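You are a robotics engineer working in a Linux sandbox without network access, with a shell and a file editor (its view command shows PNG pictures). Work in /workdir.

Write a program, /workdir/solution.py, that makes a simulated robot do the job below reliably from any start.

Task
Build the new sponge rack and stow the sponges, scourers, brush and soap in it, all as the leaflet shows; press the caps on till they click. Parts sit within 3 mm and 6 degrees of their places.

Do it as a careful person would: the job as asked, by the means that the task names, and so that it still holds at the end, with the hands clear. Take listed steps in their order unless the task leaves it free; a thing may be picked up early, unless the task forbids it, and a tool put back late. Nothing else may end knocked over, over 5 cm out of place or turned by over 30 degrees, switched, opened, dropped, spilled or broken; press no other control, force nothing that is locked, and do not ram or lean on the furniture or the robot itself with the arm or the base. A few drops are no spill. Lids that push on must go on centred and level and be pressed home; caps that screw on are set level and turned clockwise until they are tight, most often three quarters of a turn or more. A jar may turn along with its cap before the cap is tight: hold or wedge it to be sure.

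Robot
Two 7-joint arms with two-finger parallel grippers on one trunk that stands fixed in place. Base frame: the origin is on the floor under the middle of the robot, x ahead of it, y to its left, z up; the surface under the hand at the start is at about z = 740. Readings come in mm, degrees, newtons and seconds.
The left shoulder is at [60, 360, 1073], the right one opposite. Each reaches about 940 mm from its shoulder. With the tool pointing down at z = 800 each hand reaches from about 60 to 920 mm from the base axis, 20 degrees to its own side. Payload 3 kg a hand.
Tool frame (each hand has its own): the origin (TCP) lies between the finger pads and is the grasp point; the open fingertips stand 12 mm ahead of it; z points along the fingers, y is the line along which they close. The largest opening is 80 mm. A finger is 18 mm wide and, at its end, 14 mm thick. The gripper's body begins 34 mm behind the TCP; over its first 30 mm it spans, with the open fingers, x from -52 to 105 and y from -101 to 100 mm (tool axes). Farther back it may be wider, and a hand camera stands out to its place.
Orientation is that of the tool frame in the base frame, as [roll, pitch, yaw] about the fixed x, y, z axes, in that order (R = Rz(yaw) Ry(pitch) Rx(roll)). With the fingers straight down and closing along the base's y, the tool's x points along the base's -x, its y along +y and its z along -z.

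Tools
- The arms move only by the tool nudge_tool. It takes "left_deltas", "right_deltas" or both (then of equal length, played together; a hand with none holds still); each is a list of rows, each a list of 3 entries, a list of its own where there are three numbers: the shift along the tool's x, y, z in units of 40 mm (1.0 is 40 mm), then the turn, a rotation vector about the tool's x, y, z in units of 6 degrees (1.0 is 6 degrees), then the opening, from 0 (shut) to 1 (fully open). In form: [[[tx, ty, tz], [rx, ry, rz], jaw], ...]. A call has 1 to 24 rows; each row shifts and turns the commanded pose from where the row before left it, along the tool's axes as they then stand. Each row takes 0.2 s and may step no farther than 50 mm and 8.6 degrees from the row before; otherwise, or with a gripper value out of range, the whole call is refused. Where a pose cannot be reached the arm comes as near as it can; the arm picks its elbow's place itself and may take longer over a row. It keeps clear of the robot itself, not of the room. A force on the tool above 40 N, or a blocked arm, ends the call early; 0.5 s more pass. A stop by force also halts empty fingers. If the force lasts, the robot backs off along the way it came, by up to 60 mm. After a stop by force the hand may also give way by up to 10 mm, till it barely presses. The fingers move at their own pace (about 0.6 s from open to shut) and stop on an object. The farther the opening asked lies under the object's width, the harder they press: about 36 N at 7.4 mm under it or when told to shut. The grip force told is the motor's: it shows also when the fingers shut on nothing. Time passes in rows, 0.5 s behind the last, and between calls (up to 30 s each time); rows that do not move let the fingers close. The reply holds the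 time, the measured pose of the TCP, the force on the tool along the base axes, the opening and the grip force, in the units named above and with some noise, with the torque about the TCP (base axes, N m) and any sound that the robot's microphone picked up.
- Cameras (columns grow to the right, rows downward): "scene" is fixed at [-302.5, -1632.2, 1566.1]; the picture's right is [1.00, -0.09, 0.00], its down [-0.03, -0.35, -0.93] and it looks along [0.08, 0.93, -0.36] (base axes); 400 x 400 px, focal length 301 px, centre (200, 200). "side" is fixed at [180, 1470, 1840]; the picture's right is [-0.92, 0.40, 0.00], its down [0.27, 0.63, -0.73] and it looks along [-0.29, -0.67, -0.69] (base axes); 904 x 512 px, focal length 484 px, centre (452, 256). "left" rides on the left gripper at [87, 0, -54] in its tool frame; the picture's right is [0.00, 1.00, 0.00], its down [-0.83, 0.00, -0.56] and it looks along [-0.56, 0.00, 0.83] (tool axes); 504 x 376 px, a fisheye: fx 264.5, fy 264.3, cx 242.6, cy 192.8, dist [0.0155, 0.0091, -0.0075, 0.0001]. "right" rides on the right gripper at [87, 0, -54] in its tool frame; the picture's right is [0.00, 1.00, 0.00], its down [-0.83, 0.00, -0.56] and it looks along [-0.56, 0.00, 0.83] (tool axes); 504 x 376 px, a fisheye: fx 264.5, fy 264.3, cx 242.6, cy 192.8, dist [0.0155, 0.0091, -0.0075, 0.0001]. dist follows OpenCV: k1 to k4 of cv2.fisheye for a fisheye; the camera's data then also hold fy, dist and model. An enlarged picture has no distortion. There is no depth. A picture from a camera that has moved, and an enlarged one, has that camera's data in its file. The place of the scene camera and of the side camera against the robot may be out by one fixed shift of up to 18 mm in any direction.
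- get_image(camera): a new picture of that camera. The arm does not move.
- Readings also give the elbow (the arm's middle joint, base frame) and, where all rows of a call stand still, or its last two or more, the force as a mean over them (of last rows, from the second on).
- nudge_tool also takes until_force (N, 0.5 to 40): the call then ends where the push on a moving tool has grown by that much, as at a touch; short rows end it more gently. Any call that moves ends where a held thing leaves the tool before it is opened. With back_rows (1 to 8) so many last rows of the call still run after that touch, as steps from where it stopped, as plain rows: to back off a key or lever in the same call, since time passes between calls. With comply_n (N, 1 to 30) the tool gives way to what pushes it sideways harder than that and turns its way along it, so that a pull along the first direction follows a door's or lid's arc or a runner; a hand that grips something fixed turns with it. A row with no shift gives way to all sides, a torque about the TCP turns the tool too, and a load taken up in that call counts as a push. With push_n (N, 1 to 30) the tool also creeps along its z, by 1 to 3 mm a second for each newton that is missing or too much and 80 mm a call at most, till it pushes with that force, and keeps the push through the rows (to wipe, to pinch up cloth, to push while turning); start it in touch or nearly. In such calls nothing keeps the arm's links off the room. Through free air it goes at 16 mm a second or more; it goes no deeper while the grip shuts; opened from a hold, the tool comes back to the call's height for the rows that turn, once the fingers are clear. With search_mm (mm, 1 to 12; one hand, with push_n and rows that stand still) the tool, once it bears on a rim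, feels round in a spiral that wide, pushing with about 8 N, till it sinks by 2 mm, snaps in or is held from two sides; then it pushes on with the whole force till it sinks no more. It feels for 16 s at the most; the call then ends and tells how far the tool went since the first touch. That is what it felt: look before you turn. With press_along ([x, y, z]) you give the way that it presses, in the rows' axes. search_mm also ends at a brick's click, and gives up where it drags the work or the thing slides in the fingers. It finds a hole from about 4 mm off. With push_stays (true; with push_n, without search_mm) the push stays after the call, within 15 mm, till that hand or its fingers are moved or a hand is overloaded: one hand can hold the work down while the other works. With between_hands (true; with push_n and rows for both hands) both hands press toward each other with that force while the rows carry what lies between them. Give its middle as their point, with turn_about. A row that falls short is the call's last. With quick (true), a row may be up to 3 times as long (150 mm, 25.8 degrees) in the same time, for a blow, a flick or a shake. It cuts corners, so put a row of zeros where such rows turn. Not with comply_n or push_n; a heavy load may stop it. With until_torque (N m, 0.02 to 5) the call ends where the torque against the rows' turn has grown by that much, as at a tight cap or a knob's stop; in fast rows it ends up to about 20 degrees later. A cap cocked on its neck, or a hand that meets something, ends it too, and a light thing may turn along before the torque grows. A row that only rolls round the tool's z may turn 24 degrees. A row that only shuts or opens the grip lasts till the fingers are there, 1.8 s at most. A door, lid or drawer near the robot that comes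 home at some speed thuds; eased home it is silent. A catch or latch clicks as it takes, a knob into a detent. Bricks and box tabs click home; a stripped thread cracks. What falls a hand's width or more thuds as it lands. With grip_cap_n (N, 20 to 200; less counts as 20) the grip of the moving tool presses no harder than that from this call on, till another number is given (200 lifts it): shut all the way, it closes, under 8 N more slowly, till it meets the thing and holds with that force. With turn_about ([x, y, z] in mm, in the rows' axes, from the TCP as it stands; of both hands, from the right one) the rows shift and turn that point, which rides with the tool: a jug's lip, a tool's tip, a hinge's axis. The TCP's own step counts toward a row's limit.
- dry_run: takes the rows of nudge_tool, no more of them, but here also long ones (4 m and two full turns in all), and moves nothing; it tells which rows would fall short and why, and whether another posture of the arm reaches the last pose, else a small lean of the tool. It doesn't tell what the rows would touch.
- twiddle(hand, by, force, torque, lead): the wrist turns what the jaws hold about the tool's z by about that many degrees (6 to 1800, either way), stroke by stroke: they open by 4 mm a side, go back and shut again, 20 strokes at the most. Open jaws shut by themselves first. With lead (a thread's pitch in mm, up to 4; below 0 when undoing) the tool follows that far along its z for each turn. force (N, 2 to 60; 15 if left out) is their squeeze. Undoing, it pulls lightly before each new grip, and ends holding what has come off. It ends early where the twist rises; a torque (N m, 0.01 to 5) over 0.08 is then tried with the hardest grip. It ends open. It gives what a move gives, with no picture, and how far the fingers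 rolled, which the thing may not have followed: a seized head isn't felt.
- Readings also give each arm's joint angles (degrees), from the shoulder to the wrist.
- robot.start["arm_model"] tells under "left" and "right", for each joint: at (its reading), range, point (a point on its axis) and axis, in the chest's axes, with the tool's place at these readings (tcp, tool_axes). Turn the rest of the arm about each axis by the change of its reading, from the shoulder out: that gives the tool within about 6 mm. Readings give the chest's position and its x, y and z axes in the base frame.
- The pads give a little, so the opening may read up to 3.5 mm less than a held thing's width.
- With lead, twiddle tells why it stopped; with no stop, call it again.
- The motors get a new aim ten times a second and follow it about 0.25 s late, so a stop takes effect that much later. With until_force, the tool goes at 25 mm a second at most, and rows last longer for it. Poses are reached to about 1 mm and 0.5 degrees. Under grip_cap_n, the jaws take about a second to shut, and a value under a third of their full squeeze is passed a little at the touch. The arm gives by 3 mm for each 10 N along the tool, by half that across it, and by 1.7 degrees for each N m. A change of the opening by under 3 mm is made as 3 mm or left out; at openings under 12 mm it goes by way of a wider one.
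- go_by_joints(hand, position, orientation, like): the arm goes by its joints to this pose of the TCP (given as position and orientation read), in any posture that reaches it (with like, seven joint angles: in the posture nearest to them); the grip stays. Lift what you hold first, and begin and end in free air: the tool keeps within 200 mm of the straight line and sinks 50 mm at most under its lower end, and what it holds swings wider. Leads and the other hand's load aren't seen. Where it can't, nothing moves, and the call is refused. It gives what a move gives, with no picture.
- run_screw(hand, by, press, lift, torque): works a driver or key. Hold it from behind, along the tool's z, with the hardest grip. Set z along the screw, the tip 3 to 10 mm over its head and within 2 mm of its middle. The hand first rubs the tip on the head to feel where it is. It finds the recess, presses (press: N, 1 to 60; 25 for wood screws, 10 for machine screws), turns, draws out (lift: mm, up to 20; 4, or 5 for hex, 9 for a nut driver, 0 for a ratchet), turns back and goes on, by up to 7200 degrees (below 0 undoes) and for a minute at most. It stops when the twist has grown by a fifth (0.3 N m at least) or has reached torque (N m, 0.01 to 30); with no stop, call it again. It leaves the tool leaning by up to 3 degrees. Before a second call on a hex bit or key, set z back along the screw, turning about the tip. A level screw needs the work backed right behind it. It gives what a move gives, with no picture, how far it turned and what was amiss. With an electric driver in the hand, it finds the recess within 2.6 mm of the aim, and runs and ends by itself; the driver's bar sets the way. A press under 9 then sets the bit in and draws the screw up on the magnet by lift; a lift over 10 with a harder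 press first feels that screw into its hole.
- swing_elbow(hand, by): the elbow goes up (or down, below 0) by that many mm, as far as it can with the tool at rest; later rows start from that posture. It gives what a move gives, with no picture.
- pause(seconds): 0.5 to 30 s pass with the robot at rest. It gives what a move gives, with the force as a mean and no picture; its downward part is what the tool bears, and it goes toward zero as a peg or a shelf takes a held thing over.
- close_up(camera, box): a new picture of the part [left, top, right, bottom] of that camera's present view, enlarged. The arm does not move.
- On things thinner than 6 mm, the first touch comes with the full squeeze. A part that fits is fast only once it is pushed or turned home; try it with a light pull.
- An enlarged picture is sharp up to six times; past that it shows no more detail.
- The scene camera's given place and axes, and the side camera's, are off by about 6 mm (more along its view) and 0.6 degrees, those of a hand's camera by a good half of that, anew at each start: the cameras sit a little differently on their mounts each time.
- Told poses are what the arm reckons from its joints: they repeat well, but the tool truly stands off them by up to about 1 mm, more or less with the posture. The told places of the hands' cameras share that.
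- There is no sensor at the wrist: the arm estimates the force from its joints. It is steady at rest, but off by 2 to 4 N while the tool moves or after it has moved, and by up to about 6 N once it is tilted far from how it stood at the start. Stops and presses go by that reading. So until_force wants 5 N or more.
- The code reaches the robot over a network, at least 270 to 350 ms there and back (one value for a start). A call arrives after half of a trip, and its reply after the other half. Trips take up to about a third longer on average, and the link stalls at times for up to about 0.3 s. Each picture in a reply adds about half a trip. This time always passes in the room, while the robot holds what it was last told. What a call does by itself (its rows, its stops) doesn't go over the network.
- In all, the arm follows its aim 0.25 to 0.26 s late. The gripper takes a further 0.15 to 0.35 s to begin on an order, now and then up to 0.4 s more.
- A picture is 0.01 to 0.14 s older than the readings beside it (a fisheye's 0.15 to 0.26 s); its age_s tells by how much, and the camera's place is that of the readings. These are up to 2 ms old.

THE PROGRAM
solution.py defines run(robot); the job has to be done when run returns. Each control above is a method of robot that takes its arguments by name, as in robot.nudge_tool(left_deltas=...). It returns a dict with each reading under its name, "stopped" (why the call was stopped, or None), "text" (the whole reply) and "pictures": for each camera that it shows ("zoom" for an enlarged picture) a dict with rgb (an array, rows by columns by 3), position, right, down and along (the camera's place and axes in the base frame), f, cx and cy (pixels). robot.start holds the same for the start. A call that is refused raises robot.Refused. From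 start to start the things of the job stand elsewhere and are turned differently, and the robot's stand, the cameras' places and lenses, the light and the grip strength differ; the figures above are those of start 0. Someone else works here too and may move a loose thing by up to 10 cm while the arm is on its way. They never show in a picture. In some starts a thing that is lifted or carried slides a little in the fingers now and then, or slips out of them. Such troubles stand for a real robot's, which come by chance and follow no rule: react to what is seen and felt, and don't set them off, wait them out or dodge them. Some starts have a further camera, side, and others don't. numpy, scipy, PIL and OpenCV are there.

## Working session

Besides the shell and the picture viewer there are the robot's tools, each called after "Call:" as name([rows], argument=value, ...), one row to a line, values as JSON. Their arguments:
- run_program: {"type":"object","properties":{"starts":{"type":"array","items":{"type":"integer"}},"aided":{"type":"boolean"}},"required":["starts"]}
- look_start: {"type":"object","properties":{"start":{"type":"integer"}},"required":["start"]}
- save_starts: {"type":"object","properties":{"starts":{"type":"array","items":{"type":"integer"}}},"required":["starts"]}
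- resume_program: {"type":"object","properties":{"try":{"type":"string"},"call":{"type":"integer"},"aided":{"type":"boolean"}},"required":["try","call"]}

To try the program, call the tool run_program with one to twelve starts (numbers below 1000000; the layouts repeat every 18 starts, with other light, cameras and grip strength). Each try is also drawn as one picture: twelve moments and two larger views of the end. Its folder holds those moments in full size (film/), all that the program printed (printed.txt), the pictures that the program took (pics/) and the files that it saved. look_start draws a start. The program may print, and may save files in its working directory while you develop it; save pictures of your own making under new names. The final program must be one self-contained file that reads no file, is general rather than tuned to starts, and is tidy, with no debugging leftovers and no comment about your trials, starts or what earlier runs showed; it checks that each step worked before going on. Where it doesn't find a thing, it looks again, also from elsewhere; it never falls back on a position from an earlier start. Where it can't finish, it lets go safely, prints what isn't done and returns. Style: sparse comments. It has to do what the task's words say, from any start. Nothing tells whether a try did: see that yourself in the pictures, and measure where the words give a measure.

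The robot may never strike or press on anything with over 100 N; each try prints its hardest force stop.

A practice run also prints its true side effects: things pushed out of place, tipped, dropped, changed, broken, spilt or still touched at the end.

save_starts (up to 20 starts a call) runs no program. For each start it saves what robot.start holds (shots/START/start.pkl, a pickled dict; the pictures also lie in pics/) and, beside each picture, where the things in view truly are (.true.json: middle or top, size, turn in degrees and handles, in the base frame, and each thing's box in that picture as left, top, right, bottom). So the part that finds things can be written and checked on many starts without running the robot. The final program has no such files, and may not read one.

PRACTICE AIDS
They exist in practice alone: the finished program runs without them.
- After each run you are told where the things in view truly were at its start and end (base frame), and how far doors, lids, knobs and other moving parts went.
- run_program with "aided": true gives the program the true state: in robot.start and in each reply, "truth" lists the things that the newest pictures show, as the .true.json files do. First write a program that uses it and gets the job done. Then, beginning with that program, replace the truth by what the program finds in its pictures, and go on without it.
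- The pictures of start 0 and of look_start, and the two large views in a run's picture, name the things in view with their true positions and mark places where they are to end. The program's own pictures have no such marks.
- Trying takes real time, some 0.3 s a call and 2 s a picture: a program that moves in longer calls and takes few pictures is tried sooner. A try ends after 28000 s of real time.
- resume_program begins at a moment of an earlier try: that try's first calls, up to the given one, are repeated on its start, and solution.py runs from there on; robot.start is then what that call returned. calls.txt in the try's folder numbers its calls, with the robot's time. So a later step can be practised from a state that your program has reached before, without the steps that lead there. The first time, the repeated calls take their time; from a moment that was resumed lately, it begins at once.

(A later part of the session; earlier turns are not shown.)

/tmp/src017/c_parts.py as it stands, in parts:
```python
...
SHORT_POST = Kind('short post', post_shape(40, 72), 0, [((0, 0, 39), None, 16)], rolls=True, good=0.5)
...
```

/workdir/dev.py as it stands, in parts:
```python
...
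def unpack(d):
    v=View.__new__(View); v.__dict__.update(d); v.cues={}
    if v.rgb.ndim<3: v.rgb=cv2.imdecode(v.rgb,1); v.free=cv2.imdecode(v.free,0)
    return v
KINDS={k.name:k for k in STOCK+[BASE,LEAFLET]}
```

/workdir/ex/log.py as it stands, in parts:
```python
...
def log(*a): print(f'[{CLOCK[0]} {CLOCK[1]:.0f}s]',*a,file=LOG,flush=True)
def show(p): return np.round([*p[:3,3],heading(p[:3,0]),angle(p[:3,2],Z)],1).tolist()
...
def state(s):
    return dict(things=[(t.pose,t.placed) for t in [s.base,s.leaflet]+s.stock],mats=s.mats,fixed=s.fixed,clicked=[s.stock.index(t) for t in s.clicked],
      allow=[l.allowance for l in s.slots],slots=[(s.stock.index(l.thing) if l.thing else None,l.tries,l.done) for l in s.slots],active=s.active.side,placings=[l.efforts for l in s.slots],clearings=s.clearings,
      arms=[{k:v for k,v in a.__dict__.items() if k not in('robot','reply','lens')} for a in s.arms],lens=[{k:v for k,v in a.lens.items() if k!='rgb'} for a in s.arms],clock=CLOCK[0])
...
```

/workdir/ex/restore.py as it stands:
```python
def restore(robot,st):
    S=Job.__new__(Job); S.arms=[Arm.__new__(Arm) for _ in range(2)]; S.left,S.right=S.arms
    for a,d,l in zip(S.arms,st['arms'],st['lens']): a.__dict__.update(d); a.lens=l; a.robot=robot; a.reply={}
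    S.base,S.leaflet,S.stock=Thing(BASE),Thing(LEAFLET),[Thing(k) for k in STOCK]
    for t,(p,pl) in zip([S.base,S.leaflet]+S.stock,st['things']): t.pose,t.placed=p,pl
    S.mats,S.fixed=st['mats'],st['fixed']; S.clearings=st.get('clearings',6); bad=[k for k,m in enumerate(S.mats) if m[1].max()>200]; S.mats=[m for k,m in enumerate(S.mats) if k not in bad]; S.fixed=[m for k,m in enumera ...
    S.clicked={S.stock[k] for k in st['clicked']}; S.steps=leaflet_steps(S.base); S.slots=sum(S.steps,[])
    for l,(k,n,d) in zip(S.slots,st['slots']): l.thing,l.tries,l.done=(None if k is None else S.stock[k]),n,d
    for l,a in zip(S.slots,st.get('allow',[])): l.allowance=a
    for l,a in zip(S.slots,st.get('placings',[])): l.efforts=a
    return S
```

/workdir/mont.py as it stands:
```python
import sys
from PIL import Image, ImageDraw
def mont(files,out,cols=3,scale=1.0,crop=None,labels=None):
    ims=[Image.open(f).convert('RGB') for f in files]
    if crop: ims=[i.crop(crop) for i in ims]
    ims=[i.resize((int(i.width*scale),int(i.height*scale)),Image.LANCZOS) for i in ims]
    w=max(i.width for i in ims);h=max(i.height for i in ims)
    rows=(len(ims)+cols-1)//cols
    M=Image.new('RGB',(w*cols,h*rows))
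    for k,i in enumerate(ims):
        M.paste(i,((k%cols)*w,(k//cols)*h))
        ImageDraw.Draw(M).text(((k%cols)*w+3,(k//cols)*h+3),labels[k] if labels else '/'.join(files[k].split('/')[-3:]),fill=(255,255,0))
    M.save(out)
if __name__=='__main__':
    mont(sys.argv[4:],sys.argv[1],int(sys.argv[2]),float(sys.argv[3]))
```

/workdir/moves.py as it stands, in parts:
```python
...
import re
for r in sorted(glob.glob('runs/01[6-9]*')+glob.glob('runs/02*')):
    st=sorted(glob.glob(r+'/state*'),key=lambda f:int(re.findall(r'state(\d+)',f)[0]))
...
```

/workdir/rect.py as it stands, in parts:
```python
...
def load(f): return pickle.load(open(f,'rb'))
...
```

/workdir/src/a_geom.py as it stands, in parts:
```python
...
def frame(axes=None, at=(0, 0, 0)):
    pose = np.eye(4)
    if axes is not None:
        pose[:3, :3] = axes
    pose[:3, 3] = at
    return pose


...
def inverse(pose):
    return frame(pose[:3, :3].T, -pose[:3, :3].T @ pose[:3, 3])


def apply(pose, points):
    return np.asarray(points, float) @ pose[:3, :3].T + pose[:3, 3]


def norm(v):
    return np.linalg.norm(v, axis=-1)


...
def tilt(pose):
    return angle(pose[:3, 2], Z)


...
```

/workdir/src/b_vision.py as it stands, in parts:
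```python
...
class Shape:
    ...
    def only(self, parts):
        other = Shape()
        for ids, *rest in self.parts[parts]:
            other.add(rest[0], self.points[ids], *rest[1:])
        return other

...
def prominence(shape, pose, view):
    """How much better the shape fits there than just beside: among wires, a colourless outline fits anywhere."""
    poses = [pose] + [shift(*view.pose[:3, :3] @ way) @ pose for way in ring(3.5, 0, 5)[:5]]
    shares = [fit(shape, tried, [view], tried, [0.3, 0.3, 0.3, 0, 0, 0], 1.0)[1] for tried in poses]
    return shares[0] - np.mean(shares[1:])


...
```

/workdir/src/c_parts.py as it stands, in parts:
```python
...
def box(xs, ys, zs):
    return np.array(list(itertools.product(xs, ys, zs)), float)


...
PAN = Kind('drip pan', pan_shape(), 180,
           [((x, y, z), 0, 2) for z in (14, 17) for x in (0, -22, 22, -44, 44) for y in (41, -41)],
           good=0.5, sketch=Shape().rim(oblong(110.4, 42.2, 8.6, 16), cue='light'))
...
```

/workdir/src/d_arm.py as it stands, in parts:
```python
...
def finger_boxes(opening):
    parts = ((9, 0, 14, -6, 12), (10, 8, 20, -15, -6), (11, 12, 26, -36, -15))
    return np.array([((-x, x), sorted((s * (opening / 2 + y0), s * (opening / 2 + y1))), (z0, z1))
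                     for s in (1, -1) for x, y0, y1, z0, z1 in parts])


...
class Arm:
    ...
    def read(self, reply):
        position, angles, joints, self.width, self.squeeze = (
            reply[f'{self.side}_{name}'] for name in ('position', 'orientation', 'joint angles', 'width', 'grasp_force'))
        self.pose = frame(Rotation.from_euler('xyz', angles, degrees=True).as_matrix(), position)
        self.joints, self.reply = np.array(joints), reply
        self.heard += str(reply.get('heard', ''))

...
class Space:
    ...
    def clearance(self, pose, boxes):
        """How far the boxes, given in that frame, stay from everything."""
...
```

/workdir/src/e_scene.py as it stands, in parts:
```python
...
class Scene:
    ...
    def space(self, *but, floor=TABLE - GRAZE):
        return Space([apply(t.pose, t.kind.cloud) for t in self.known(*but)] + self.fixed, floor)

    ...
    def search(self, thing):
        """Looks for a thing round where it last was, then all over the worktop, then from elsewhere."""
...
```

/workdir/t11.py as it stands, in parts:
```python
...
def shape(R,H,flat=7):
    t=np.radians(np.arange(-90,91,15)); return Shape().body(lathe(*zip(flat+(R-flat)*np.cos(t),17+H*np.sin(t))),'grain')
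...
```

```bash
cd /workdir && grep "refine short" runs/030_start70/log.txt | cut -c1-200 | sed -n '5,40p'; grep -n "^45[4-9] " runs/030_start70/*.txt | cut -c1-260; ls runs/030_start70 | sed 's/[0-9]\+/N/' | sort | uniq -c; sed -n '45,84p' ex/log.py | cut -c1-260
```

```text
[253 657s]  refine short post [406.3, 144.9, 749.2, 1.3, 0.0] 0.73 [0.4, -0.2, -0.7] f103
[282 701s]  refine short post [407.2, 144.2, 752.7, -0.7, 0.0] 0.21 [0.6, 0.0, 3.1] f106
[287 717s]  refine short post [405.1, 201.9, 742.5, -0.1, 4.4] 0.30 [-0.1, 3.1, -3.8] f107
[297 750s]  refine short post [321.3, 281.3, 750.2, -0.1, 28.6] 0.36 [-1.3, 5.9, -0.5] f108
[304 769s]  refine short post [405.6, 61.9, 753.6, 7.9, 90.0] 0.37 [0.9, -4.7, -0.8] f109
[309 784s]  refine short post [409.3, 132.8, 756.5, -169.8, 97.0] 0.39 [0.1, 5.4, -1.4] f110
[316 804s]  refine short post [399.1, 190.4, 769.8, 152.6, 110.8] 0.20 [1.8, 3.7, 0.2] f111
[321 817s]  refine short post [490.3, 191.2, 757.6, 66.9, 90.0] 0.79 [-3.6, 1.0, 1.0] f112
[337 877s]  refine short post [490.0, 191.5, 758.0, 66.9, 90.0] 0.88 [-0.2, 0.3, 0.5] f132
[341 904s]  refine short post [490.6, 191.3, 758.3, 66.9, 90.0] 0.87 [0.6, -0.3, 0.2] f145
[341 904s]  refine short post [490.2, 191.5, 757.9, 66.9, 90.0] 0.87 [-0.4, 0.2, -0.3] f146
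[371 995s]  refine short post [489.7, 190.2, 757.7, 66.8, 90.0] 0.82 [-0.5, -1.3, -0.2] f155
[376 1012s]  refine short post [490.0, 189.6, 758.2, 66.8, 90.0] 0.72 [0.3, -0.6, 0.5] f168
[376 1012s]  refine short post [489.7, 190.0, 757.9, 66.8, 90.0] 0.77 [-0.3, 0.4, -0.2] f169
[399 1073s]  refine short post [490.9, 192.4, 757.8, 66.8, 90.0] 0.81 [1.2, 2.3, -0.2] f177
[404 1101s]  refine short post [491.3, 192.2, 758.5, 66.8, 90.0] 0.69 [0.4, -0.2, 0.7] f190
[404 1101s]  refine short post [490.9, 192.4, 758.1, 66.8, 90.0] 0.77 [-0.4, 0.2, -0.4] f191
[423 1159s]  refine short post [490.5, 192.0, 758.2, 66.8, 90.0] 0.89 [-0.4, -0.4, 0.1] f199
[428 1190s]  refine short post [491.2, 192.2, 758.6, 66.8, 90.0] 0.71 [0.7, 0.2, 0.4] f212
[428 1190s]  refine short post [490.6, 192.1, 758.2, 66.8, 90.0] 0.83 [-0.6, -0.1, -0.4] f213
[450 1262s]  refine short post [490.2, 192.1, 757.9, 66.7, 90.0] 0.81 [-0.4, -0.1, -0.4] f221
[455 1291s]  refine short post [490.7, 191.3, 758.5, 66.7, 90.0] 0.76 [0.5, -0.8, 0.6] f234
[455 1291s]  refine short post [490.2, 191.8, 758.0, 66.7, 90.0] 0.78 [-0.5, 0.6, -0.4] f235
[484 1370s]  refine short post [406.4, 54.2, 748.1, -0.5, 0.0] 0.65 [-0.3, -0.5, -0.8] f247
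[488 1378s]  refine short post [405.2, 54.8, 749.3, -0.4, 0.0] 0.77 [-1.2, 0.5, 1.2] f260
[488 1378s]  refine short post [405.9, 54.5, 748.7, -0.2, 0.0] 0.69 [0.7, -0.3, -0.6] f261
[519 1430s]  refine short post [395.4, 79.0, 747.9, 0.8, 0.0] 0.72 [0.6, 1.5, -0.7] f264
[534 1481s]  refine short post [490.5, 192.2, 757.8, 67.0, 90.0] 0.84 [0.4, 0.5, -0.3] f287
[542 1501s]  refine short post [394.8, 78.7, 748.4, 1.0, 0.0] 0.68 [-0.6, -0.4, 0.5] f301
[546 1509s]  refine short post [395.0, 78.8, 749.2, 1.1, 0.0] 0.69 [0.2, 0.1, 0.8] f314
[546 1509s]  refine short post [394.9, 78.8, 748.9, 1.5, 0.0] 0.67 [-0.1, 0.0, -0.3] f315
[573 1566s]  refine short post [522.3, -42.7, 746.9, 0.9, 0.0] 0.74 [-0.2, 0.5, 0.9] f320
[596 1655s]  refine short post [490.4, 192.3, 757.3, 66.7, 90.0] 0.82 [-0.2, -0.1, -0.5] f327
[602 1691s]  refine short post [490.6, 191.4, 757.9, 66.8, 90.0] 0.84 [0.2, -0.8, 0.6] f340
[602 1691s]  refine short post [490.3, 191.9, 757.7, 66.7, 90.0] 0.81 [-0.2, 0.4, -0.2] f341
[665 1878s]  refine short post [489.7, 191.4, 758.4, 67.1, 90.0] 0.90 [-0.6, -0.2, 0.8] f372
runs/030_start70/calls.txt:454:454 1290.6 s nudge_tool
runs/030_start70/calls.txt:455:455 1291.0 s close_up
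runs/030_start70/calls.txt:456:456 1292.7 s nudge_tool
runs/030_start70/calls.txt:457:457 1293.7 s nudge_tool
runs/030_start70/calls.txt:458:458 1296.9 s nudge_tool
runs/030_start70/calls.txt:459:459 1298.9 s nudge_tool
runs/030_start70/joints.txt:264:454 nudge_tool right [546.7, 169.3, 812.5] [-179.8, 0.2, -23.4] [14.4, 60.8, 45.0, 81.0, -46.7, 57.6, -86.6] [0.7, -0.2, 2.1] 17.6 0.1
runs/030_start70/joints.txt:265:456 nudge_tool right [547.7, 168.0, 812.8] [-179.4, -0.2, -23.4] [14.1, 60.4, 45.0, 81.8, -47.1, 56.9, -86.2] [0.9, 0.1, 1.3] 17.6 0.0
runs/030_start70/joints.txt:266:457 nudge_tool right [545.1, 168.2, 811.1] [-179.8, 0.2, -23.4] [14.2, 60.6, 45.0, 81.7, -46.8, 57.2, -86.3] [1.7, -0.3, 1.4] 17.6 0.1
runs/030_start70/joints.txt:267:458 nudge_tool right [545.6, 168.0, 775.2] [-179.8, 0.2, -23.4] [15.0, 64.6, 44.0, 80.0, -49.4, 55.4, -85.6] [2.0, -0.7, 2.0] 17.6 0.1
runs/030_start70/joints.txt:268:459 nudge_tool right [545.1, 167.6, 820.6] [-179.8, 0.2, -23.4] [13.5, 60.1, 46.2, 82.0, -47.1, 58.1, -86.2] [1.8, 0.8, -1.5] 17.6 0.1
      1 calls.txt
    450 fN.jpg
    450 fN.pkl
      1 film
      1 film.png
      1 joints.txt
      1 log.txt
      1 pics
      1 printed.txt
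      1 solution.py
     19 stateN.pkl
      1 survey.pkl
    450 tN.pkl
        return f
DEPTH=[0]
def inner(*a,**k): DEPTH[0]+=1
def _refine(r,t,s,thing,views,*a,**k):
    DEPTH[0]-=1
    log(' refine',thing.kind.name,show(r[0]),'%.2f'%r[1],np.round(apply(r[0],thing.kind.middle)-thing.centre,1).tolist(),'f%d'%snap(views,thing.kind,r[0],thing.kind.name,thing.pose))
wrap_method(Scene,'refine',_refine,inner)
def _cand(r,t,s,thing,*a,**k):
    DEPTH[0]-=1; log(' cand',thing.kind.name,[show(p) for p in r[:3]],'%.0fs'%t)
wrap_method(Scene,'candidates',_cand,inner)
_fit=fit; FITS=[]
def fit(shape,pose,views,*a,**k):
    r=_fit(shape,pose,views,*a,**k); FITS.append((shape,views if len(views)<2 else None,r)); del FITS[:-60]
    if not DEPTH[0]:
        kind=[k for k in STOCK+[BASE,LEAFLET] if k.shape is shape]
        if not kind: log(' fit other %.2f'%r[1]); return r
        kind=kind[0]
        log(' fit',kind.name,'%.2f'%r[1],np.round(apply(r[0],kind.middle)-apply(pose,kind.middle),1).tolist(),rotvec(r[0]@inverse(pose)).round(1).tolist(),'f%d'%snap(views,kind,r[0],kind.name+' fit',pose))
    return r
_cg=Job.check_grip
def check_grip(s,*a):
    h=s.hold; before=h.way.arm.pose@inverse(h.way.grip); DEPTH[0]+=1; FITS.clear(); kind=h.thing.kind
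    try: _cg(s,*a)
    finally:
        DEPTH[0]-=1
        if FITS:
            p=max((r for _,_,r in FITS),key=lambda r:r[1])[0]; sh=[r[1] for _,_,r in FITS if r[0] is h.thing.pose] or [FITS[0][2][1]]; p=FITS[0][2][0] if h.thing.pose is not None and gap(h.thing.pose,before)[0]<1e-6 else h.thing.pose; k=copy.copy(kind); k.shap
            if TRUTH[0]:
                T=TRUTH[0]['things'] if isinstance(TRUTH[0],dict) else TRUTH[0]
                t=min(T,key=lambda t:norm(np.array(t['centre'])-h.thing.centre)); a=h.way.arm
                log('  TRUE',t['name'],'in tool',apply(inverse(a.pose),t['centre']).round(1).tolist(),'est',apply(inverse(a.pose),h.thing.centre).round(1).tolist(),t.get('yaw'),t.get('tilt'))
            log(' grip' if gap(h.thing.pose,before)[0]<1e-6 else ' grip SLID',kind.name,np.round(sh,2),'best %.2f'%max(r[1] for _,_,r in FITS),np.round(apply(p,kind.middle)-apply(before,kind.middle),1).tolist(),rotvec(p@inverse(before)).round(1).tolist(),'f%d'
Job.check_grip=check_grip
def _plan(r,t,s,*a):
    thing,w=r
    if not w: return log('NO plan %.0fs'%t)
    T=thing.pose@w.grip; P=w.goal@w.grip
    log('plan',thing.kind.name,w.arm.side,'' if w.final else 'DETOUR','slant %.0f->%.0f'%(angle(T[:3,2],-Z),angle(P[:3,2],-Z)),'yaw %.0f->%.0f'%(heading(T[:3,1])-90,heading(P[:3,1])-90),'grip',w.grip[:3,3].round().tolist(),'open',w.opening,w.parting,'goal',sho
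wrap_method(Job,'plan',_plan)
wrap_method(Job,'pick',lambda r,t,s,thing,w,*a:log('picked width',w.arm.width,w.arm.squeeze))
```

```bash
cd /workdir && R=runs/030_start70; python mont.py v/a.png 2 0.8 $R/f221.jpg $R/f234.jpg runs/030_start68/f153.jpg $R/film/11*.png; python - <<'EOF'
import pickle
T=pickle.load(open('/workdir/runs/030_start70/t234.pkl','rb')); T=T['things'] if isinstance(T,dict) else T
for t in T:
    if t['name'] in('drip pan','short post','rack base'): print(t)
EOF
```

```text
{'name': 'rack base', 'centre': [519.0, 92.0, 753.0], 'size': [300.0, 110.0, 27.0], 'yaw': -89.0, 'tilt': 0, 'foot_top_z': [740.0, 767.0]}
{'name': 'drip pan', 'centre': [520.0, 93.0, 755.0], 'size': [220.0, 84.0, 16.0], 'yaw': -89.0, 'tilt': 0, 'foot_top_z': [747.0, 763.0]}
{'name': 'short post', 'centre': [523.0, 178.0, 759.0], 'size': [16.0, 16.0, 72.0], 'yaw': -113.0, 'tilt': 90, 'foot_top_z': [748.0, 770.0]}
{'name': 'short post', 'centre': [406.0, 55.0, 786.0], 'size': [16.0, 16.0, 72.0], 'yaw': -90.0, 'tilt': 0, 'foot_top_z': [750.0, 822.0]}
```

View /workdir/v/a.png

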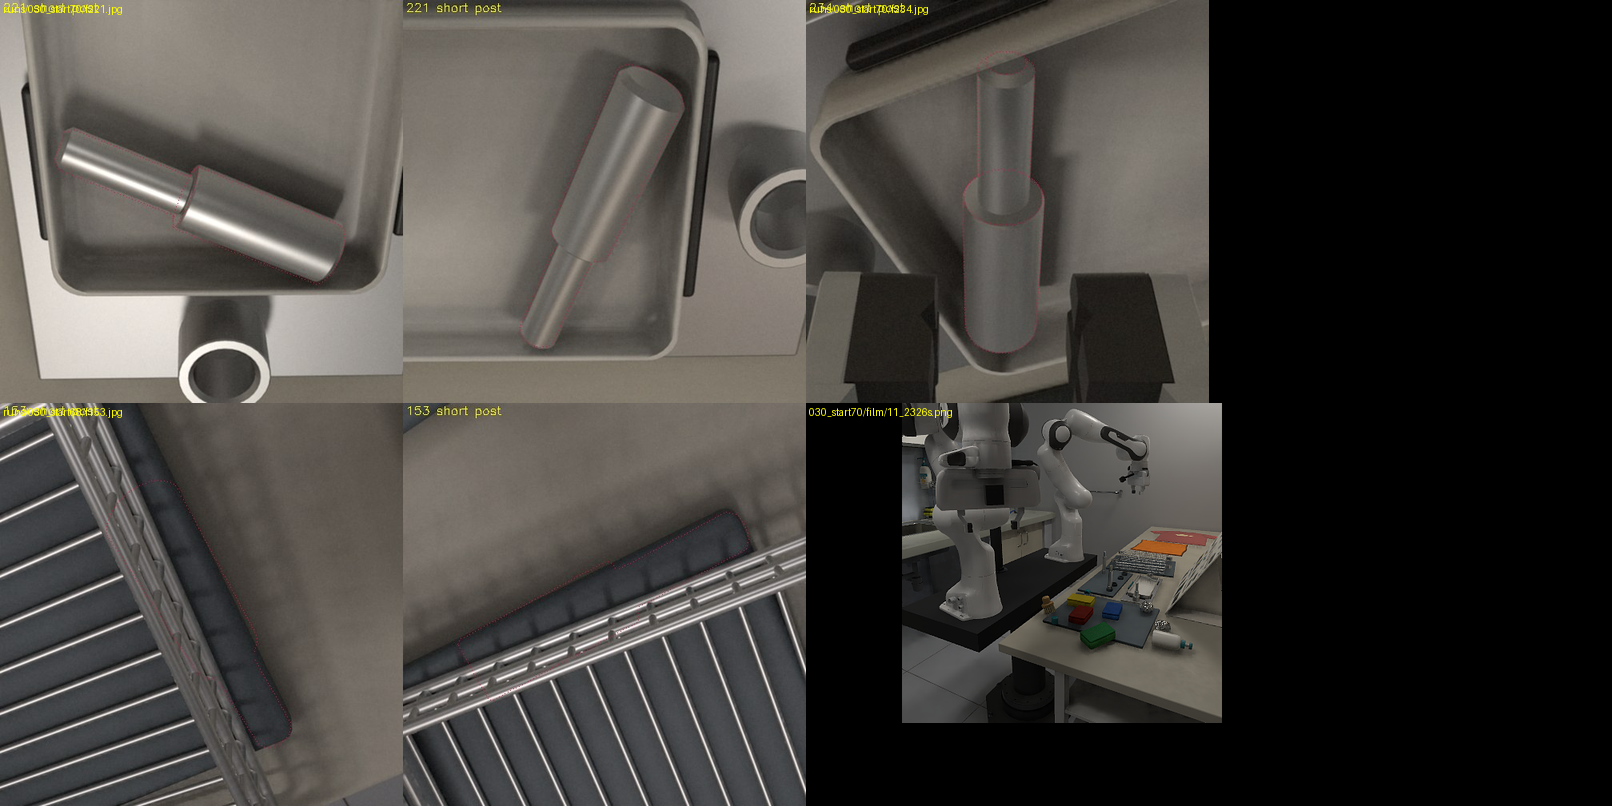

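```bash
cd /workdir && sed -n '1,33p' ex/log.py | cut -c1-240; ls runs/030_start70/state*; grep "refine drip\|SITS drip" runs/030_start70/log.txt | cut -c1-150; cat > t43.py <<'EOF'
exec(open('dev.py').read()); exec(open('ex/restore.py').read())
import re
fs=sorted(glob.glob('runs/030_start70/state*'),key=lambda f:int(re.findall(r'state(\d+)',f)[0]))
S=restore(None,load([f for f in fs if int(re.findall(r'state(\d+)',f)[0])<460][-1]))
pan=[t for t in S.stock if t.kind is PAN][0]; print(show(pan.pose)); post_=[t for t in S.stock if t.kind is SHORT_POST and tilt(t.pose)>40][0]
for z in 775,770,766:
  T=frame(Rotation.from_euler('xyz',[-179.8,.2,-23.4],degrees=True).as_matrix(),[545.6,168,z])
  print(z,S.space(post_).clearance(T,finger_boxes(18)),apply(inverse(pan.pose),apply(T,box(*finger_boxes(18)[0])))[1::2].round(1).tolist(),apply(inverse(pan.pose),apply(T,box(*finger_boxes(18)[3])))[1::2].round(1).tolist())
c=PAN.cloud; print(c[(c[:,0]>80)&(c[:,1]>30)&(c[:,2]>10)].round(1).tolist())
EOF
python t43.py
```

```text
import pickle, time, traceback
from PIL import Image
LOG=open('log.txt','w'); JLOG=open('joints.txt','w'); TRUTH=[None]; SHOTS=[]; CLOCK=[0,0]
def log(*a): print(f'[{CLOCK[0]} {CLOCK[1]:.0f}s]',*a,file=LOG,flush=True)
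def show(p): return np.round([*p[:3,3],heading(p[:3,0]),angle(p[:3,2],Z)],1).tolist()
def pack(v):
    d=dict(v.__dict__); d['cues']={}; d['rgb']=cv2.imencode('.png',v.rgb)[1]; d['free']=cv2.imencode('.png',v.free)[1]; return d
def draw(view,items,label='',spacing=4):
    im=np.clip(255*(view.rgb/230.)**0.8,0,255).astype(np.uint8)
    for shape,pose in items:
        P=apply(pose,shape.points)
        for a,b,s,cue,n in shape.edges(view,pose,spacing):
            for u in view.project(P[a]+(P[b]-P[a])*s[:,None]): im[int(np.clip(round(u[1]),0,im.shape[0]-1)),int(np.clip(round(u[0]),0,im.shape[1]-1))]=(255,0,60)
    cv2.putText(im,label,(3,14),0,.5,(255,255,0)); return im
def snap(views,kind,pose,label,guess=None):
    n=len(SHOTS); SHOTS.append(label)
    Image.fromarray(np.hstack([draw(v,[(kind.shape,pose)],f'{n} {label}') for v in views])).save(f'f{n:03d}.jpg',quality=88)
    pickle.dump((kind.name,pose,guess,[pack(v) for v in views]),open(f'f{n:03d}.pkl','wb'))
    if TRUTH[0]: pickle.dump(TRUTH[0],open(f't{n:03d}.pkl','wb'))
    return n
def wrap_method(cls,name,after=None,before=None):
    old=getattr(cls,name)
    def new(*a,**k):
        if before: before(*a,**k)
        t=time.process_time()
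        try: r=old(*a,**k)
        except Exception as e:
            if not isinstance(e,Trouble) and not getattr(e,'told',0): log('FAILED',traceback.format_exc())
            if not getattr(e,'told',0): log('TROUBLE in',name,e); e.told=1
            raise
        if after: after(r,time.process_time()-t,*a,**k)
        return r
    setattr(cls,name,new)
runs/030_start70/state200.pkl
runs/030_start70/state232.pkl
runs/030_start70/state237.pkl
runs/030_start70/state321.pkl
runs/030_start70/state345.pkl
runs/030_start70/state350.pkl
runs/030_start70/state380.pkl
runs/030_start70/state408.pkl
runs/030_start70/state432.pkl
runs/030_start70/state460.pkl
runs/030_start70/state519.pkl
runs/030_start70/state563.pkl
runs/030_start70/state567.pkl
runs/030_start70/state573.pkl
runs/030_start70/state606.pkl
runs/030_start70/state651.pkl
runs/030_start70/state674.pkl
runs/030_start70/state699.pkl
runs/030_start70/state727.pkl
[166 412s]  refine drip pan [332.4, 99.6, 749.0, 89.9, 0.0] 0.94 [-0.1, 0.8, -1.2] f12
[210 565s]  refine drip pan [332.4, 100.1, 749.8, 90.1, 0.0] 0.91 [-0.1, 0.5, 0.9] f75
[214 576s]  refine drip pan [332.0, 100.7, 750.1, 90.1, 0.0] 0.93 [-0.3, 0.6, 0.3] f76
[214 576s]  refine drip pan [332.3, 100.2, 750.0, 90.1, 0.0] 0.87 [0.3, -0.6, -0.1] f77
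[237 618s]  refine drip pan [518.7, 91.3, 747.1, 91.1, 0.0] 0.80 [-1.1, -0.2, -1.3] f81
[237 618s] SITS drip pan [-0.6, -0.3] 0.8 0.2
[350 927s]  refine drip pan [520.2, 91.1, 746.7, 90.7, 0.0] 0.78 [1.5, -0.2, -0.4] f147
[350 927s] SITS drip pan [0.6, -0.5] 0.2 0.4
[567 1549s]  refine drip pan [519.8, 92.6, 747.0, 90.7, 0.0] 0.86 [-0.3, 1.4, 0.3] f319
[567 1549s] SITS drip pan [0.4, 1.1] 0.2 0.4
[520.2, 91.1, 746.7, 90.7, 0.0]
775 0.32671198755240205 [[72.0, -14.5, 16.3], [59.3, -8.8, 16.2], [64.7, -30.9, 16.2], [51.9, -25.2, 16.2]] [[101.2, -27.6, 16.4], [88.5, -21.9, 16.3], [93.9, -44.0, 16.3], [81.1, -38.3, 16.3]]
770 -0.7450735002044624 [[72.0, -14.5, 11.3], [59.3, -8.8, 11.2], [64.7, -30.9, 11.2], [51.9, -25.2, 11.2]] [[101.2, -27.6, 11.4], [88.5, -21.9, 11.3], [93.9, -44.0, 11.3], [81.1, -38.3, 11.3]]
766 -0.7311109796085375 [[72.0, -14.5, 7.3], [59.3, -8.8, 7.2], [64.7, -30.9, 7.2], [51.9, -25.2, 7.2]] [[101.2, -27.6, 7.4], [88.5, -21.9, 7.3], [93.9, -44.0, 7.3], [81.1, -38.3, 7.3]]
[[83.3, 42.2, 16.0], [83.3, 42.2, 16.0], [85.9, 42.2, 16.0], [85.9, 42.2, 16.0], [91.2, 42.2, 16.0], [91.2, 42.2, 16.0], [93.9, 42.2, 16.0], [93.9, 42.2, 16.0], [99.2, 42.2, 16.0], [99.2, 42.2, 16.0], [103.5, 40.0, 16.0], [101.8, 42.2, 16.0], [107.9, 39.7, 16.0], [106.1, 41.0, 16.0], [110.4, 31.0, 16.0], [110.1, 35.8, 16.0], [109.2, 37.9, 16.0]]
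```

```bash
cd /workdir && cat > t44.py <<'EOF'
exec(open('dev.py').read())
import re
rows=[]
for r in sorted(glob.glob('runs/01[6-9]*')+glob.glob('runs/02[0-8]*')+glob.glob('runs/03*')):
    if not os.path.exists(r+'/log.txt'): continue
    for l in open(r+'/log.txt'):
        m=re.search(r'refine (\w+ post) (\[.*?\]) (\S+) .* f(\d+)',l)
        if not m or float(m[3])<0.42: continue
        f=f'{r}/f{int(m[4]):03d}.pkl'
        if not os.path.exists(f) or not os.path.exists(f.replace('/f','/t')): continue
        p=eval(m[2]); T=load(f.replace('/f','/t')); T=T['things'] if isinstance(T,dict) else T
        name,pose,guess,views=load(f); k=KINDS[name]
        if len(views)!=2: continue
        c=apply(pose,k.middle); d=min([norm(c-t['centre']) for t in T if t['name']==name]+[99])
        if d<4 and p[4]<8 and (p[2]<748 or p[2]>760 or np.random.rand()>.1): continue
        views=[unpack(v) for v in views]
        pr=lambda sh:[round(float(prominence(sh,pose,v)),2) for v in views]
        print(r[5:],m[4],name[:5],'tilt %3.0f'%p[4],'TRUE ' if d<4 else 'FALSE %.0f'%d,m[3],pr(k.shape),pr(k.shape.only(slice(1))),pr(k.shape.only(slice(1,2))),flush=True)
EOF
timeout 550 python t44.py > v/t44.txt; grep -c TRUE v/t44.txt; grep FALSE v/t44.txt; grep TRUE v/t44.txt | sort -k7 -n | head -40
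```

```text
97
023_start19 91 short tilt  88 FALSE 4 0.64 [0.51, 0.14] [0.54, 0.15] [0.34, -0.01]
024_start37 189 short tilt  21 FALSE 44 0.56 [0.16, 0.04] [0.15, 0.09] [0.06, -0.06]
024_start37 203 tall  tilt  23 FALSE 99 0.50 [0.13, 0.01] [-0.0, 0.08] [0.11, 0.04]
024_start37 209 tall  tilt  14 FALSE 79 0.56 [0.09, 0.15] [0.05, 0.12] [0.1, 0.23]
024_start37 210 short tilt  40 FALSE 45 0.43 [0.09, -0.04] [0.1, 0.04] [-0.07, -0.09]
024_start37 218 short tilt  17 FALSE 87 0.42 [0.09, 0.09] [0.03, 0.08] [0.12, 0.03]
024_start37 219 short tilt  14 FALSE 99 0.48 [0.07, 0.04] [0.1, 0.0] [0.05, -0.06]
024_start37 220 short tilt  64 FALSE 99 0.65 [0.08, 0.12] [0.12, -0.0] [0.22, 0.08]
024_start37 221 tall  tilt  14 FALSE 77 0.50 [0.07, 0.12] [0.13, 0.06] [-0.04, 0.25]
024_start37 225 tall  tilt  90 FALSE 99 0.43 [0.28, 0.17] [0.3, 0.18] [-0.1, 0.12]
024_start37 228 tall  tilt   0 FALSE 59 0.43 [0.04, 0.07] [0.11, 0.18] [-0.12, 0.05]
024_start37 230 tall  tilt  24 FALSE 99 0.47 [0.07, 0.05] [0.06, 0.09] [-0.0, -0.08]
024_start37 231 tall  tilt  68 FALSE 99 0.44 [0.07, 0.09] [0.08, 0.08] [0.13, 0.07]
024_start37 232 tall  tilt  97 FALSE 77 0.56 [0.09, 0.2] [0.11, 0.09] [0.12, 0.17]
024_start37 237 short tilt  81 FALSE 99 0.61 [-0.03, 0.14] [0.03, 0.12] [-0.04, 0.12]
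024_start37 238 tall  tilt 117 FALSE 78 0.57 [0.05, 0.22] [0.05, 0.09] [-0.12, 0.31]
024_start37 243 short tilt  71 FALSE 99 0.60 [0.02, 0.01] [-0.01, 0.04] [0.01, 0.14]
024_start37 244 tall  tilt 139 FALSE 78 0.49 [0.13, 0.02] [0.17, -0.08] [0.06, 0.2]
024_start37 251 tall  tilt   0 FALSE 99 0.65 [0.23, 0.08] [0.25, 0.23] [0.14, -0.04]
024_start37 258 short tilt  71 FALSE 99 0.52 [0.11, 0.14] [0.1, 0.02] [0.07, 0.08]
024_start37 259 tall  tilt   0 FALSE 99 0.59 [0.13, 0.13] [0.08, 0.26] [0.03, -0.05]
024_start37 266 short tilt  53 FALSE 99 0.57 [0.12, 0.19] [0.14, 0.09] [0.1, 0.17]
024_start37 267 tall  tilt   0 FALSE 99 0.60 [0.13, 0.13] [-0.05, 0.26] [0.13, -0.08]
024_start37 272 short tilt  52 FALSE 99 0.54 [0.09, 0.15] [0.11, 0.13] [0.11, 0.14]
024_start37 273 tall  tilt  23 FALSE 99 0.66 [0.16, 0.21] [0.26, 0.26] [0.16, 0.02]
024_start37 280 short tilt  52 FALSE 99 0.59 [0.11, 0.12] [0.23, 0.06] [0.13, 0.15]
024_start37 281 tall  tilt   3 FALSE 99 0.71 [0.28, 0.2] [0.19, 0.22] [-0.01, 0.31]
024_start37 288 short tilt  67 FALSE 99 0.54 [0.05, 0.1] [0.15, -0.07] [-0.08, 0.29]
024_start37 289 tall  tilt   0 FALSE 99 0.68 [0.25, 0.12] [0.3, 0.11] [0.07, -0.12]
024_start37 294 short tilt  88 FALSE 99 0.66 [0.18, 0.26] [0.24, 0.22] [0.09, 0.24]
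024_start37 295 tall  tilt   0 FALSE 99 0.68 [0.27, 0.07] [0.29, 0.12] [0.15, -0.09]
024_start37 302 short tilt  90 FALSE 99 0.63 [0.24, 0.15] [0.3, 0.17] [0.12, 0.17]
024_start37 303 tall  tilt   0 FALSE 99 0.66 [0.19, 0.1] [0.26, 0.14] [0.05, -0.1]
024_start37 308 short tilt 110 FALSE 99 0.62 [0.13, 0.14] [0.12, 0.09] [0.16, -0.01]
024_start37 309 tall  tilt   0 FALSE 99 0.64 [0.11, 0.14] [0.15, 0.24] [0.18, -0.18]
024_start48 47 short tilt  12 FALSE 89 0.50 [0.56, 0.05] [0.64, 0.14] [0.09, -0.05]
024_start48 55 short tilt  13 FALSE 89 0.52 [0.58, 0.04] [0.64, 0.08] [0.06, -0.11]
024_start48 65 short tilt   9 FALSE 88 0.52 [0.04, 0.54] [0.08, 0.65] [0.03, 0.06]
024_start48 75 short tilt   6 FALSE 87 0.59 [0.09, 0.55] [0.17, 0.63] [0.01, 0.13]
024_start48 84 short tilt  15 FALSE 86 0.47 [0.5, 0.06] [0.64, 0.11] [0.03, -0.03]
024_start48 85 short tilt  12 FALSE 88 0.48 [0.04, 0.57] [0.15, 0.69] [-0.04, 0.05]
024_start48 91 short tilt  24 FALSE 66 0.45 [0.1, 0.25] [0.12, 0.49] [0.07, 0.12]
024_start48 93 short tilt   6 FALSE 87 0.57 [0.05, 0.58] [0.03, 0.66] [0.02, 0.16]
024_start48 102 short tilt  24 FALSE 81 0.44 [0.42, 0.08] [0.35, 0.05] [0.04, -0.05]
024_start48 110 short tilt  25 FALSE 65 0.49 [0.3, 0.08] [0.33, 0.26] [-0.02, 0.04]
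024_start48 122 short tilt   6 FALSE 87 0.63 [0.15, 0.51] [0.3, 0.64] [-0.01, 0.28]
024_start48 133 short tilt  25 FALSE 84 0.57 [0.43, 0.1] [0.41, 0.16] [0.11, 0.05]
024_start48 153 short tilt  19 FALSE 90 0.42 [0.06, 0.11] [0.1, 0.11] [0.14, -0.0]
024_start48 154 short tilt  90 FALSE 12 0.42 [0.1, 0.38] [0.05, 0.27] [0.14, 0.37]
024_start48 155 short tilt  77 FALSE 99 0.52 [0.15, 0.21] [0.07, 0.14] [0.08, 0.41]
024_start48 164 short tilt  90 FALSE 99 0.55 [0.3, 0.03] [0.28, 0.06] [0.16, 0.11]
024_start48 172 short tilt  90 FALSE 99 0.51 [0.19, 0.18] [0.19, 0.14] [0.22, 0.17]
024_start48 174 short tilt  90 FALSE 99 0.54 [0.23, 0.15] [0.2, 0.05] [0.15, 0.28]
024_start48 183 short tilt 110 FALSE 99 0.54 [0.2, 0.04] [0.13, 0.06] [0.2, -0.03]
024_start48 185 short tilt 103 FALSE 99 0.44 [0.22, 0.09] [0.14, 0.14] [0.19, 0.02]
024_start48 186 short tilt  14 FALSE 99 0.55 [0.2, 0.17] [0.17, 0.24] [0.31, 0.07]
024_start48 196 short tilt  15 FALSE 99 0.43 [0.07, 0.11] [0.13, 0.08] [-0.12, 0.02]
024_start48 197 short tilt   0 FALSE 99 0.46 [0.03, 0.15] [0.16, 0.11] [-0.13, 0.21]
024_start48 198 short tilt  22 FALSE 99 0.49 [0.08, 0.19] [0.09, 0.2] [0.1, 0.04]
024_start48 199 short tilt  16 FALSE 99 0.47 [0.08, 0.14] [0.1, 0.2] [0.09, -0.06]
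024_start48 200 short tilt 104 FALSE 99 0.62 [0.25, 0.23] [0.09, 0.18] [0.29, 0.17]
025_start42 260 short tilt  16 FALSE 96 0.42 [0.0, 0.05] [0.02, 0.15] [0.02, -0.05]
025_start42 290 short tilt  20 FALSE 8 0.52 [0.1, 0.4] [0.19, 0.35] [0.04, 0.48]
025_start42 310 short tilt 133 FALSE 99 0.42 [0.17, 0.12] [0.19, 0.04] [0.06, 0.03]
025_start42 311 short tilt  19 FALSE 10 0.49 [0.33, 0.19] [0.32, 0.37] [0.57, -0.06]
025_start42 316 short tilt 122 FALSE 99 0.51 [0.2, 0.23] [0.12, 0.21] [0.13, 0.14]
025_start42 329 short tilt 141 FALSE 99 0.49 [0.19, 0.1] [0.14, 0.02] [0.08, 0.18]
025_start42 330 short tilt 109 FALSE 99 0.76 [-0.21, 0.13] [0.02, 0.12] [-0.12, 0.09]
025_start42 343 short tilt  90 FALSE 99 0.45 [0.21, 0.05] [0.26, 0.1] [0.18, -0.15]
025_start42 344 short tilt  90 FALSE 99 0.43 [0.05, 0.19] [0.13, 0.17] [0.04, 0.06]
025_start49 356 tall  tilt   0 FALSE 6 0.76 [0.1, 0.16] [0.24, 0.35] [0.14, 0.02]
025_start49 364 tall  tilt   0 FALSE 4 0.66 [0.13, 0.08] [0.24, 0.13] [0.01, 0.01]
025_start49 372 tall  tilt   0 FALSE 5 0.69 [0.15, 0.1] [0.32, 0.15] [0.03, -0.02]
025_start49 380 tall  tilt   0 FALSE 5 0.69 [0.14, 0.1] [0.32, 0.15] [0.03, -0.04]
027_start39 88 short tilt   0 FALSE 4 0.77 [0.61, 0.46] [0.52, 0.18] [0.53, 0.52]
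027_start39 106 short tilt   0 FALSE 4 0.72 [0.48, 0.46] [0.16, 0.17] [0.49, 0.51]
027_start39 118 short tilt   0 FALSE 4 0.70 [0.51, 0.48] [0.52, 0.23] [0.42, 0.52]
027_start39 141 short tilt   0 FALSE 5 0.77 [0.47, 0.45] [0.15, 0.15] [0.65, 0.54]
027_start39 307 tall  tilt   0 FALSE 5 0.73 [0.52, 0.48] [0.36, 0.24] [0.52, 0.47]
030_start67 107 short tilt  12 FALSE 86 0.50 [0.1, 0.55] [0.19, 0.71] [-0.03, 0.03]
030_start68 109 short tilt 105 FALSE 99 0.57 [0.22, 0.22] [-0.0, 0.1] [0.37, 0.33]
030_start68 153 short tilt 104 FALSE 99 0.61 [0.22, 0.29] [0.13, 0.1] [0.2, 0.26]
030_start68 280 short tilt 103 FALSE 99 0.65 [0.24, 0.25] [0.15, 0.18] [0.37, 0.31]
030_start68 298 short tilt 102 FALSE 99 0.61 [0.31, 0.28] [0.17, 0.04] [0.37, 0.39]
030_start69 134 short tilt  21 FALSE 96 0.44 [0.31, 0.14] [0.42, 0.24] [-0.05, -0.01]
030_start69 137 short tilt 105 FALSE 99 0.45 [0.1, 0.23] [0.23, 0.13] [-0.03, 0.17]
030_start69 140 short tilt  85 FALSE 14 0.50 [0.37, 0.14] [0.2, 0.08] [0.45, 0.15]
030_start69 151 short tilt  85 FALSE 14 0.44 [0.24, 0.32] [0.2, 0.08] [0.25, 0.25]
030_start69 158 short tilt 100 FALSE 63 0.44 [0.14, 0.27] [0.09, 0.26] [0.15, 0.03]
030_start69 159 short tilt  90 FALSE 33 0.42 [0.11, 0.12] [0.21, 0.13] [0.04, 0.18]
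030_start69 160 short tilt  86 FALSE 14 0.46 [0.27, 0.22] [0.04, 0.23] [0.22, 0.21]
027_start58 220 tall  tilt   0 TRUE  0.60 [0.4, 0.34] [0.17, 0.05] [0.45, 0.52]
019_start5 16 short tilt   0 TRUE  0.62 [0.46, 0.43] [0.24, 0.17] [0.42, 0.58]
024_start36 56 short tilt   0 TRUE  0.62 [0.33, 0.39] [0.15, 0.2] [0.42, 0.44]
023_start34 13 tall  tilt   0 TRUE  0.63 [0.46, 0.25] [0.26, 0.09] [0.36, 0.35]
024_start48 42 short tilt   0 TRUE  0.63 [0.39, 0.44] [0.16, 0.21] [0.48, 0.52]
030_start71 284 short tilt  90 TRUE  0.64 [0.39, 0.38] [0.46, 0.43] [0.36, 0.28]
024_start43 85 short tilt   0 TRUE  0.65 [0.41, 0.46] [0.19, 0.22] [0.56, 0.5]
026_start28 26 tall  tilt   0 TRUE  0.65 [0.41, 0.46] [0.18, 0.28] [0.66, 0.43]
027_start60 39 short tilt   0 TRUE  0.65 [0.43, 0.47] [0.24, 0.18] [0.5, 0.49]
030_start70 247 short tilt   0 TRUE  0.65 [0.54, 0.35] [0.56, 0.16] [0.53, 0.32]
028_start62 13 tall  tilt   0 TRUE  0.66 [0.39, 0.52] [0.2, 0.36] [0.69, 0.42]
028_start62 39 short tilt   0 TRUE  0.66 [0.35, 0.52] [0.17, 0.4] [0.53, 0.44]
030_start104 88 short tilt   0 TRUE  0.66 [0.45, 0.48] [0.26, 0.17] [0.53, 0.58]
030_start68 13 tall  tilt   0 TRUE  0.66 [0.39, 0.41] [0.21, 0.25] [0.56, 0.51]
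030_start70 39 short tilt   0 TRUE  0.66 [0.39, 0.42] [0.22, 0.15] [0.42, 0.45]
024_start37 13 tall  tilt   0 TRUE  0.67 [0.47, 0.4] [0.24, 0.2] [0.51, 0.61]
024_start48 15 short tilt   0 TRUE  0.67 [0.49, 0.41] [0.23, 0.22] [0.41, 0.52]
026_start20 107 short tilt   0 TRUE  0.67 [0.37, 0.48] [0.18, 0.16] [0.44, 0.56]
027_start33 26 tall  tilt   0 TRUE  0.67 [0.46, 0.4] [0.17, 0.2] [0.49, 0.57]
028_start56 13 tall  tilt   0 TRUE  0.67 [0.39, 0.52] [0.18, 0.37] [0.72, 0.42]
021_start8 85 tall  tilt   0 TRUE  0.68 [0.43, 0.35] [0.26, 0.13] [0.45, 0.57]
022_start14 174 tall  tilt   0 TRUE  0.68 [0.46, 0.31] [0.16, 0.17] [0.51, 0.4]
024_start45 48 short tilt   0 TRUE  0.68 [0.44, 0.48] [0.18, 0.23] [0.52, 0.5]
024_start36 16 short tilt   0 TRUE  0.69 [0.42, 0.42] [0.25, 0.14] [0.43, 0.44]
024_start40 247 tall  tilt   0 TRUE  0.69 [0.52, 0.44] [0.24, 0.2] [0.51, 0.45]
024_start45 13 tall  tilt   0 TRUE  0.69 [0.43, 0.38] [0.19, 0.11] [0.5, 0.52]
025_start41 130 short tilt   0 TRUE  0.69 [0.46, 0.45] [0.31, 0.17] [0.45, 0.46]
025_start41 39 short tilt   0 TRUE  0.69 [0.42, 0.52] [0.18, 0.28] [0.37, 0.51]
025_start49 52 short tilt   0 TRUE  0.69 [0.46, 0.41] [0.19, 0.15] [0.54, 0.4]
026_start27 287 tall  tilt   0 TRUE  0.69 [0.53, 0.38] [0.34, 0.15] [0.53, 0.56]
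027_start60 119 short tilt   0 TRUE  0.69 [0.51, 0.38] [0.44, 0.15] [0.49, 0.37]
030_start71 39 short tilt   0 TRUE  0.69 [0.56, 0.4] [0.35, 0.17] [0.57, 0.66]
024_start46 167 tall  tilt   0 TRUE  0.70 [0.44, 0.5] [0.18, 0.2] [0.58, 0.49]
028_start59 13 tall  tilt   0 TRUE  0.70 [0.46, 0.47] [0.16, 0.23] [0.7, 0.39]
024_start37 15 short tilt   0 TRUE  0.71 [0.48, 0.5] [0.32, 0.25] [0.41, 0.53]
024_start40 16 short tilt   0 TRUE  0.71 [0.48, 0.47] [0.23, 0.29] [0.52, 0.52]
024_start45 15 short tilt   0 TRUE  0.71 [0.42, 0.44] [0.23, 0.18] [0.4, 0.45]
027_start33 228 tall  tilt   0 TRUE  0.71 [0.44, 0.47] [0.19, 0.26] [0.45, 0.49]
027_start33 52 short tilt   0 TRUE  0.71 [0.52, 0.48] [0.29, 0.27] [0.46, 0.6]
027_start35 13 tall  tilt   0 TRUE  0.71 [0.41, 0.44] [0.17, 0.16] [0.46, 0.41]
```

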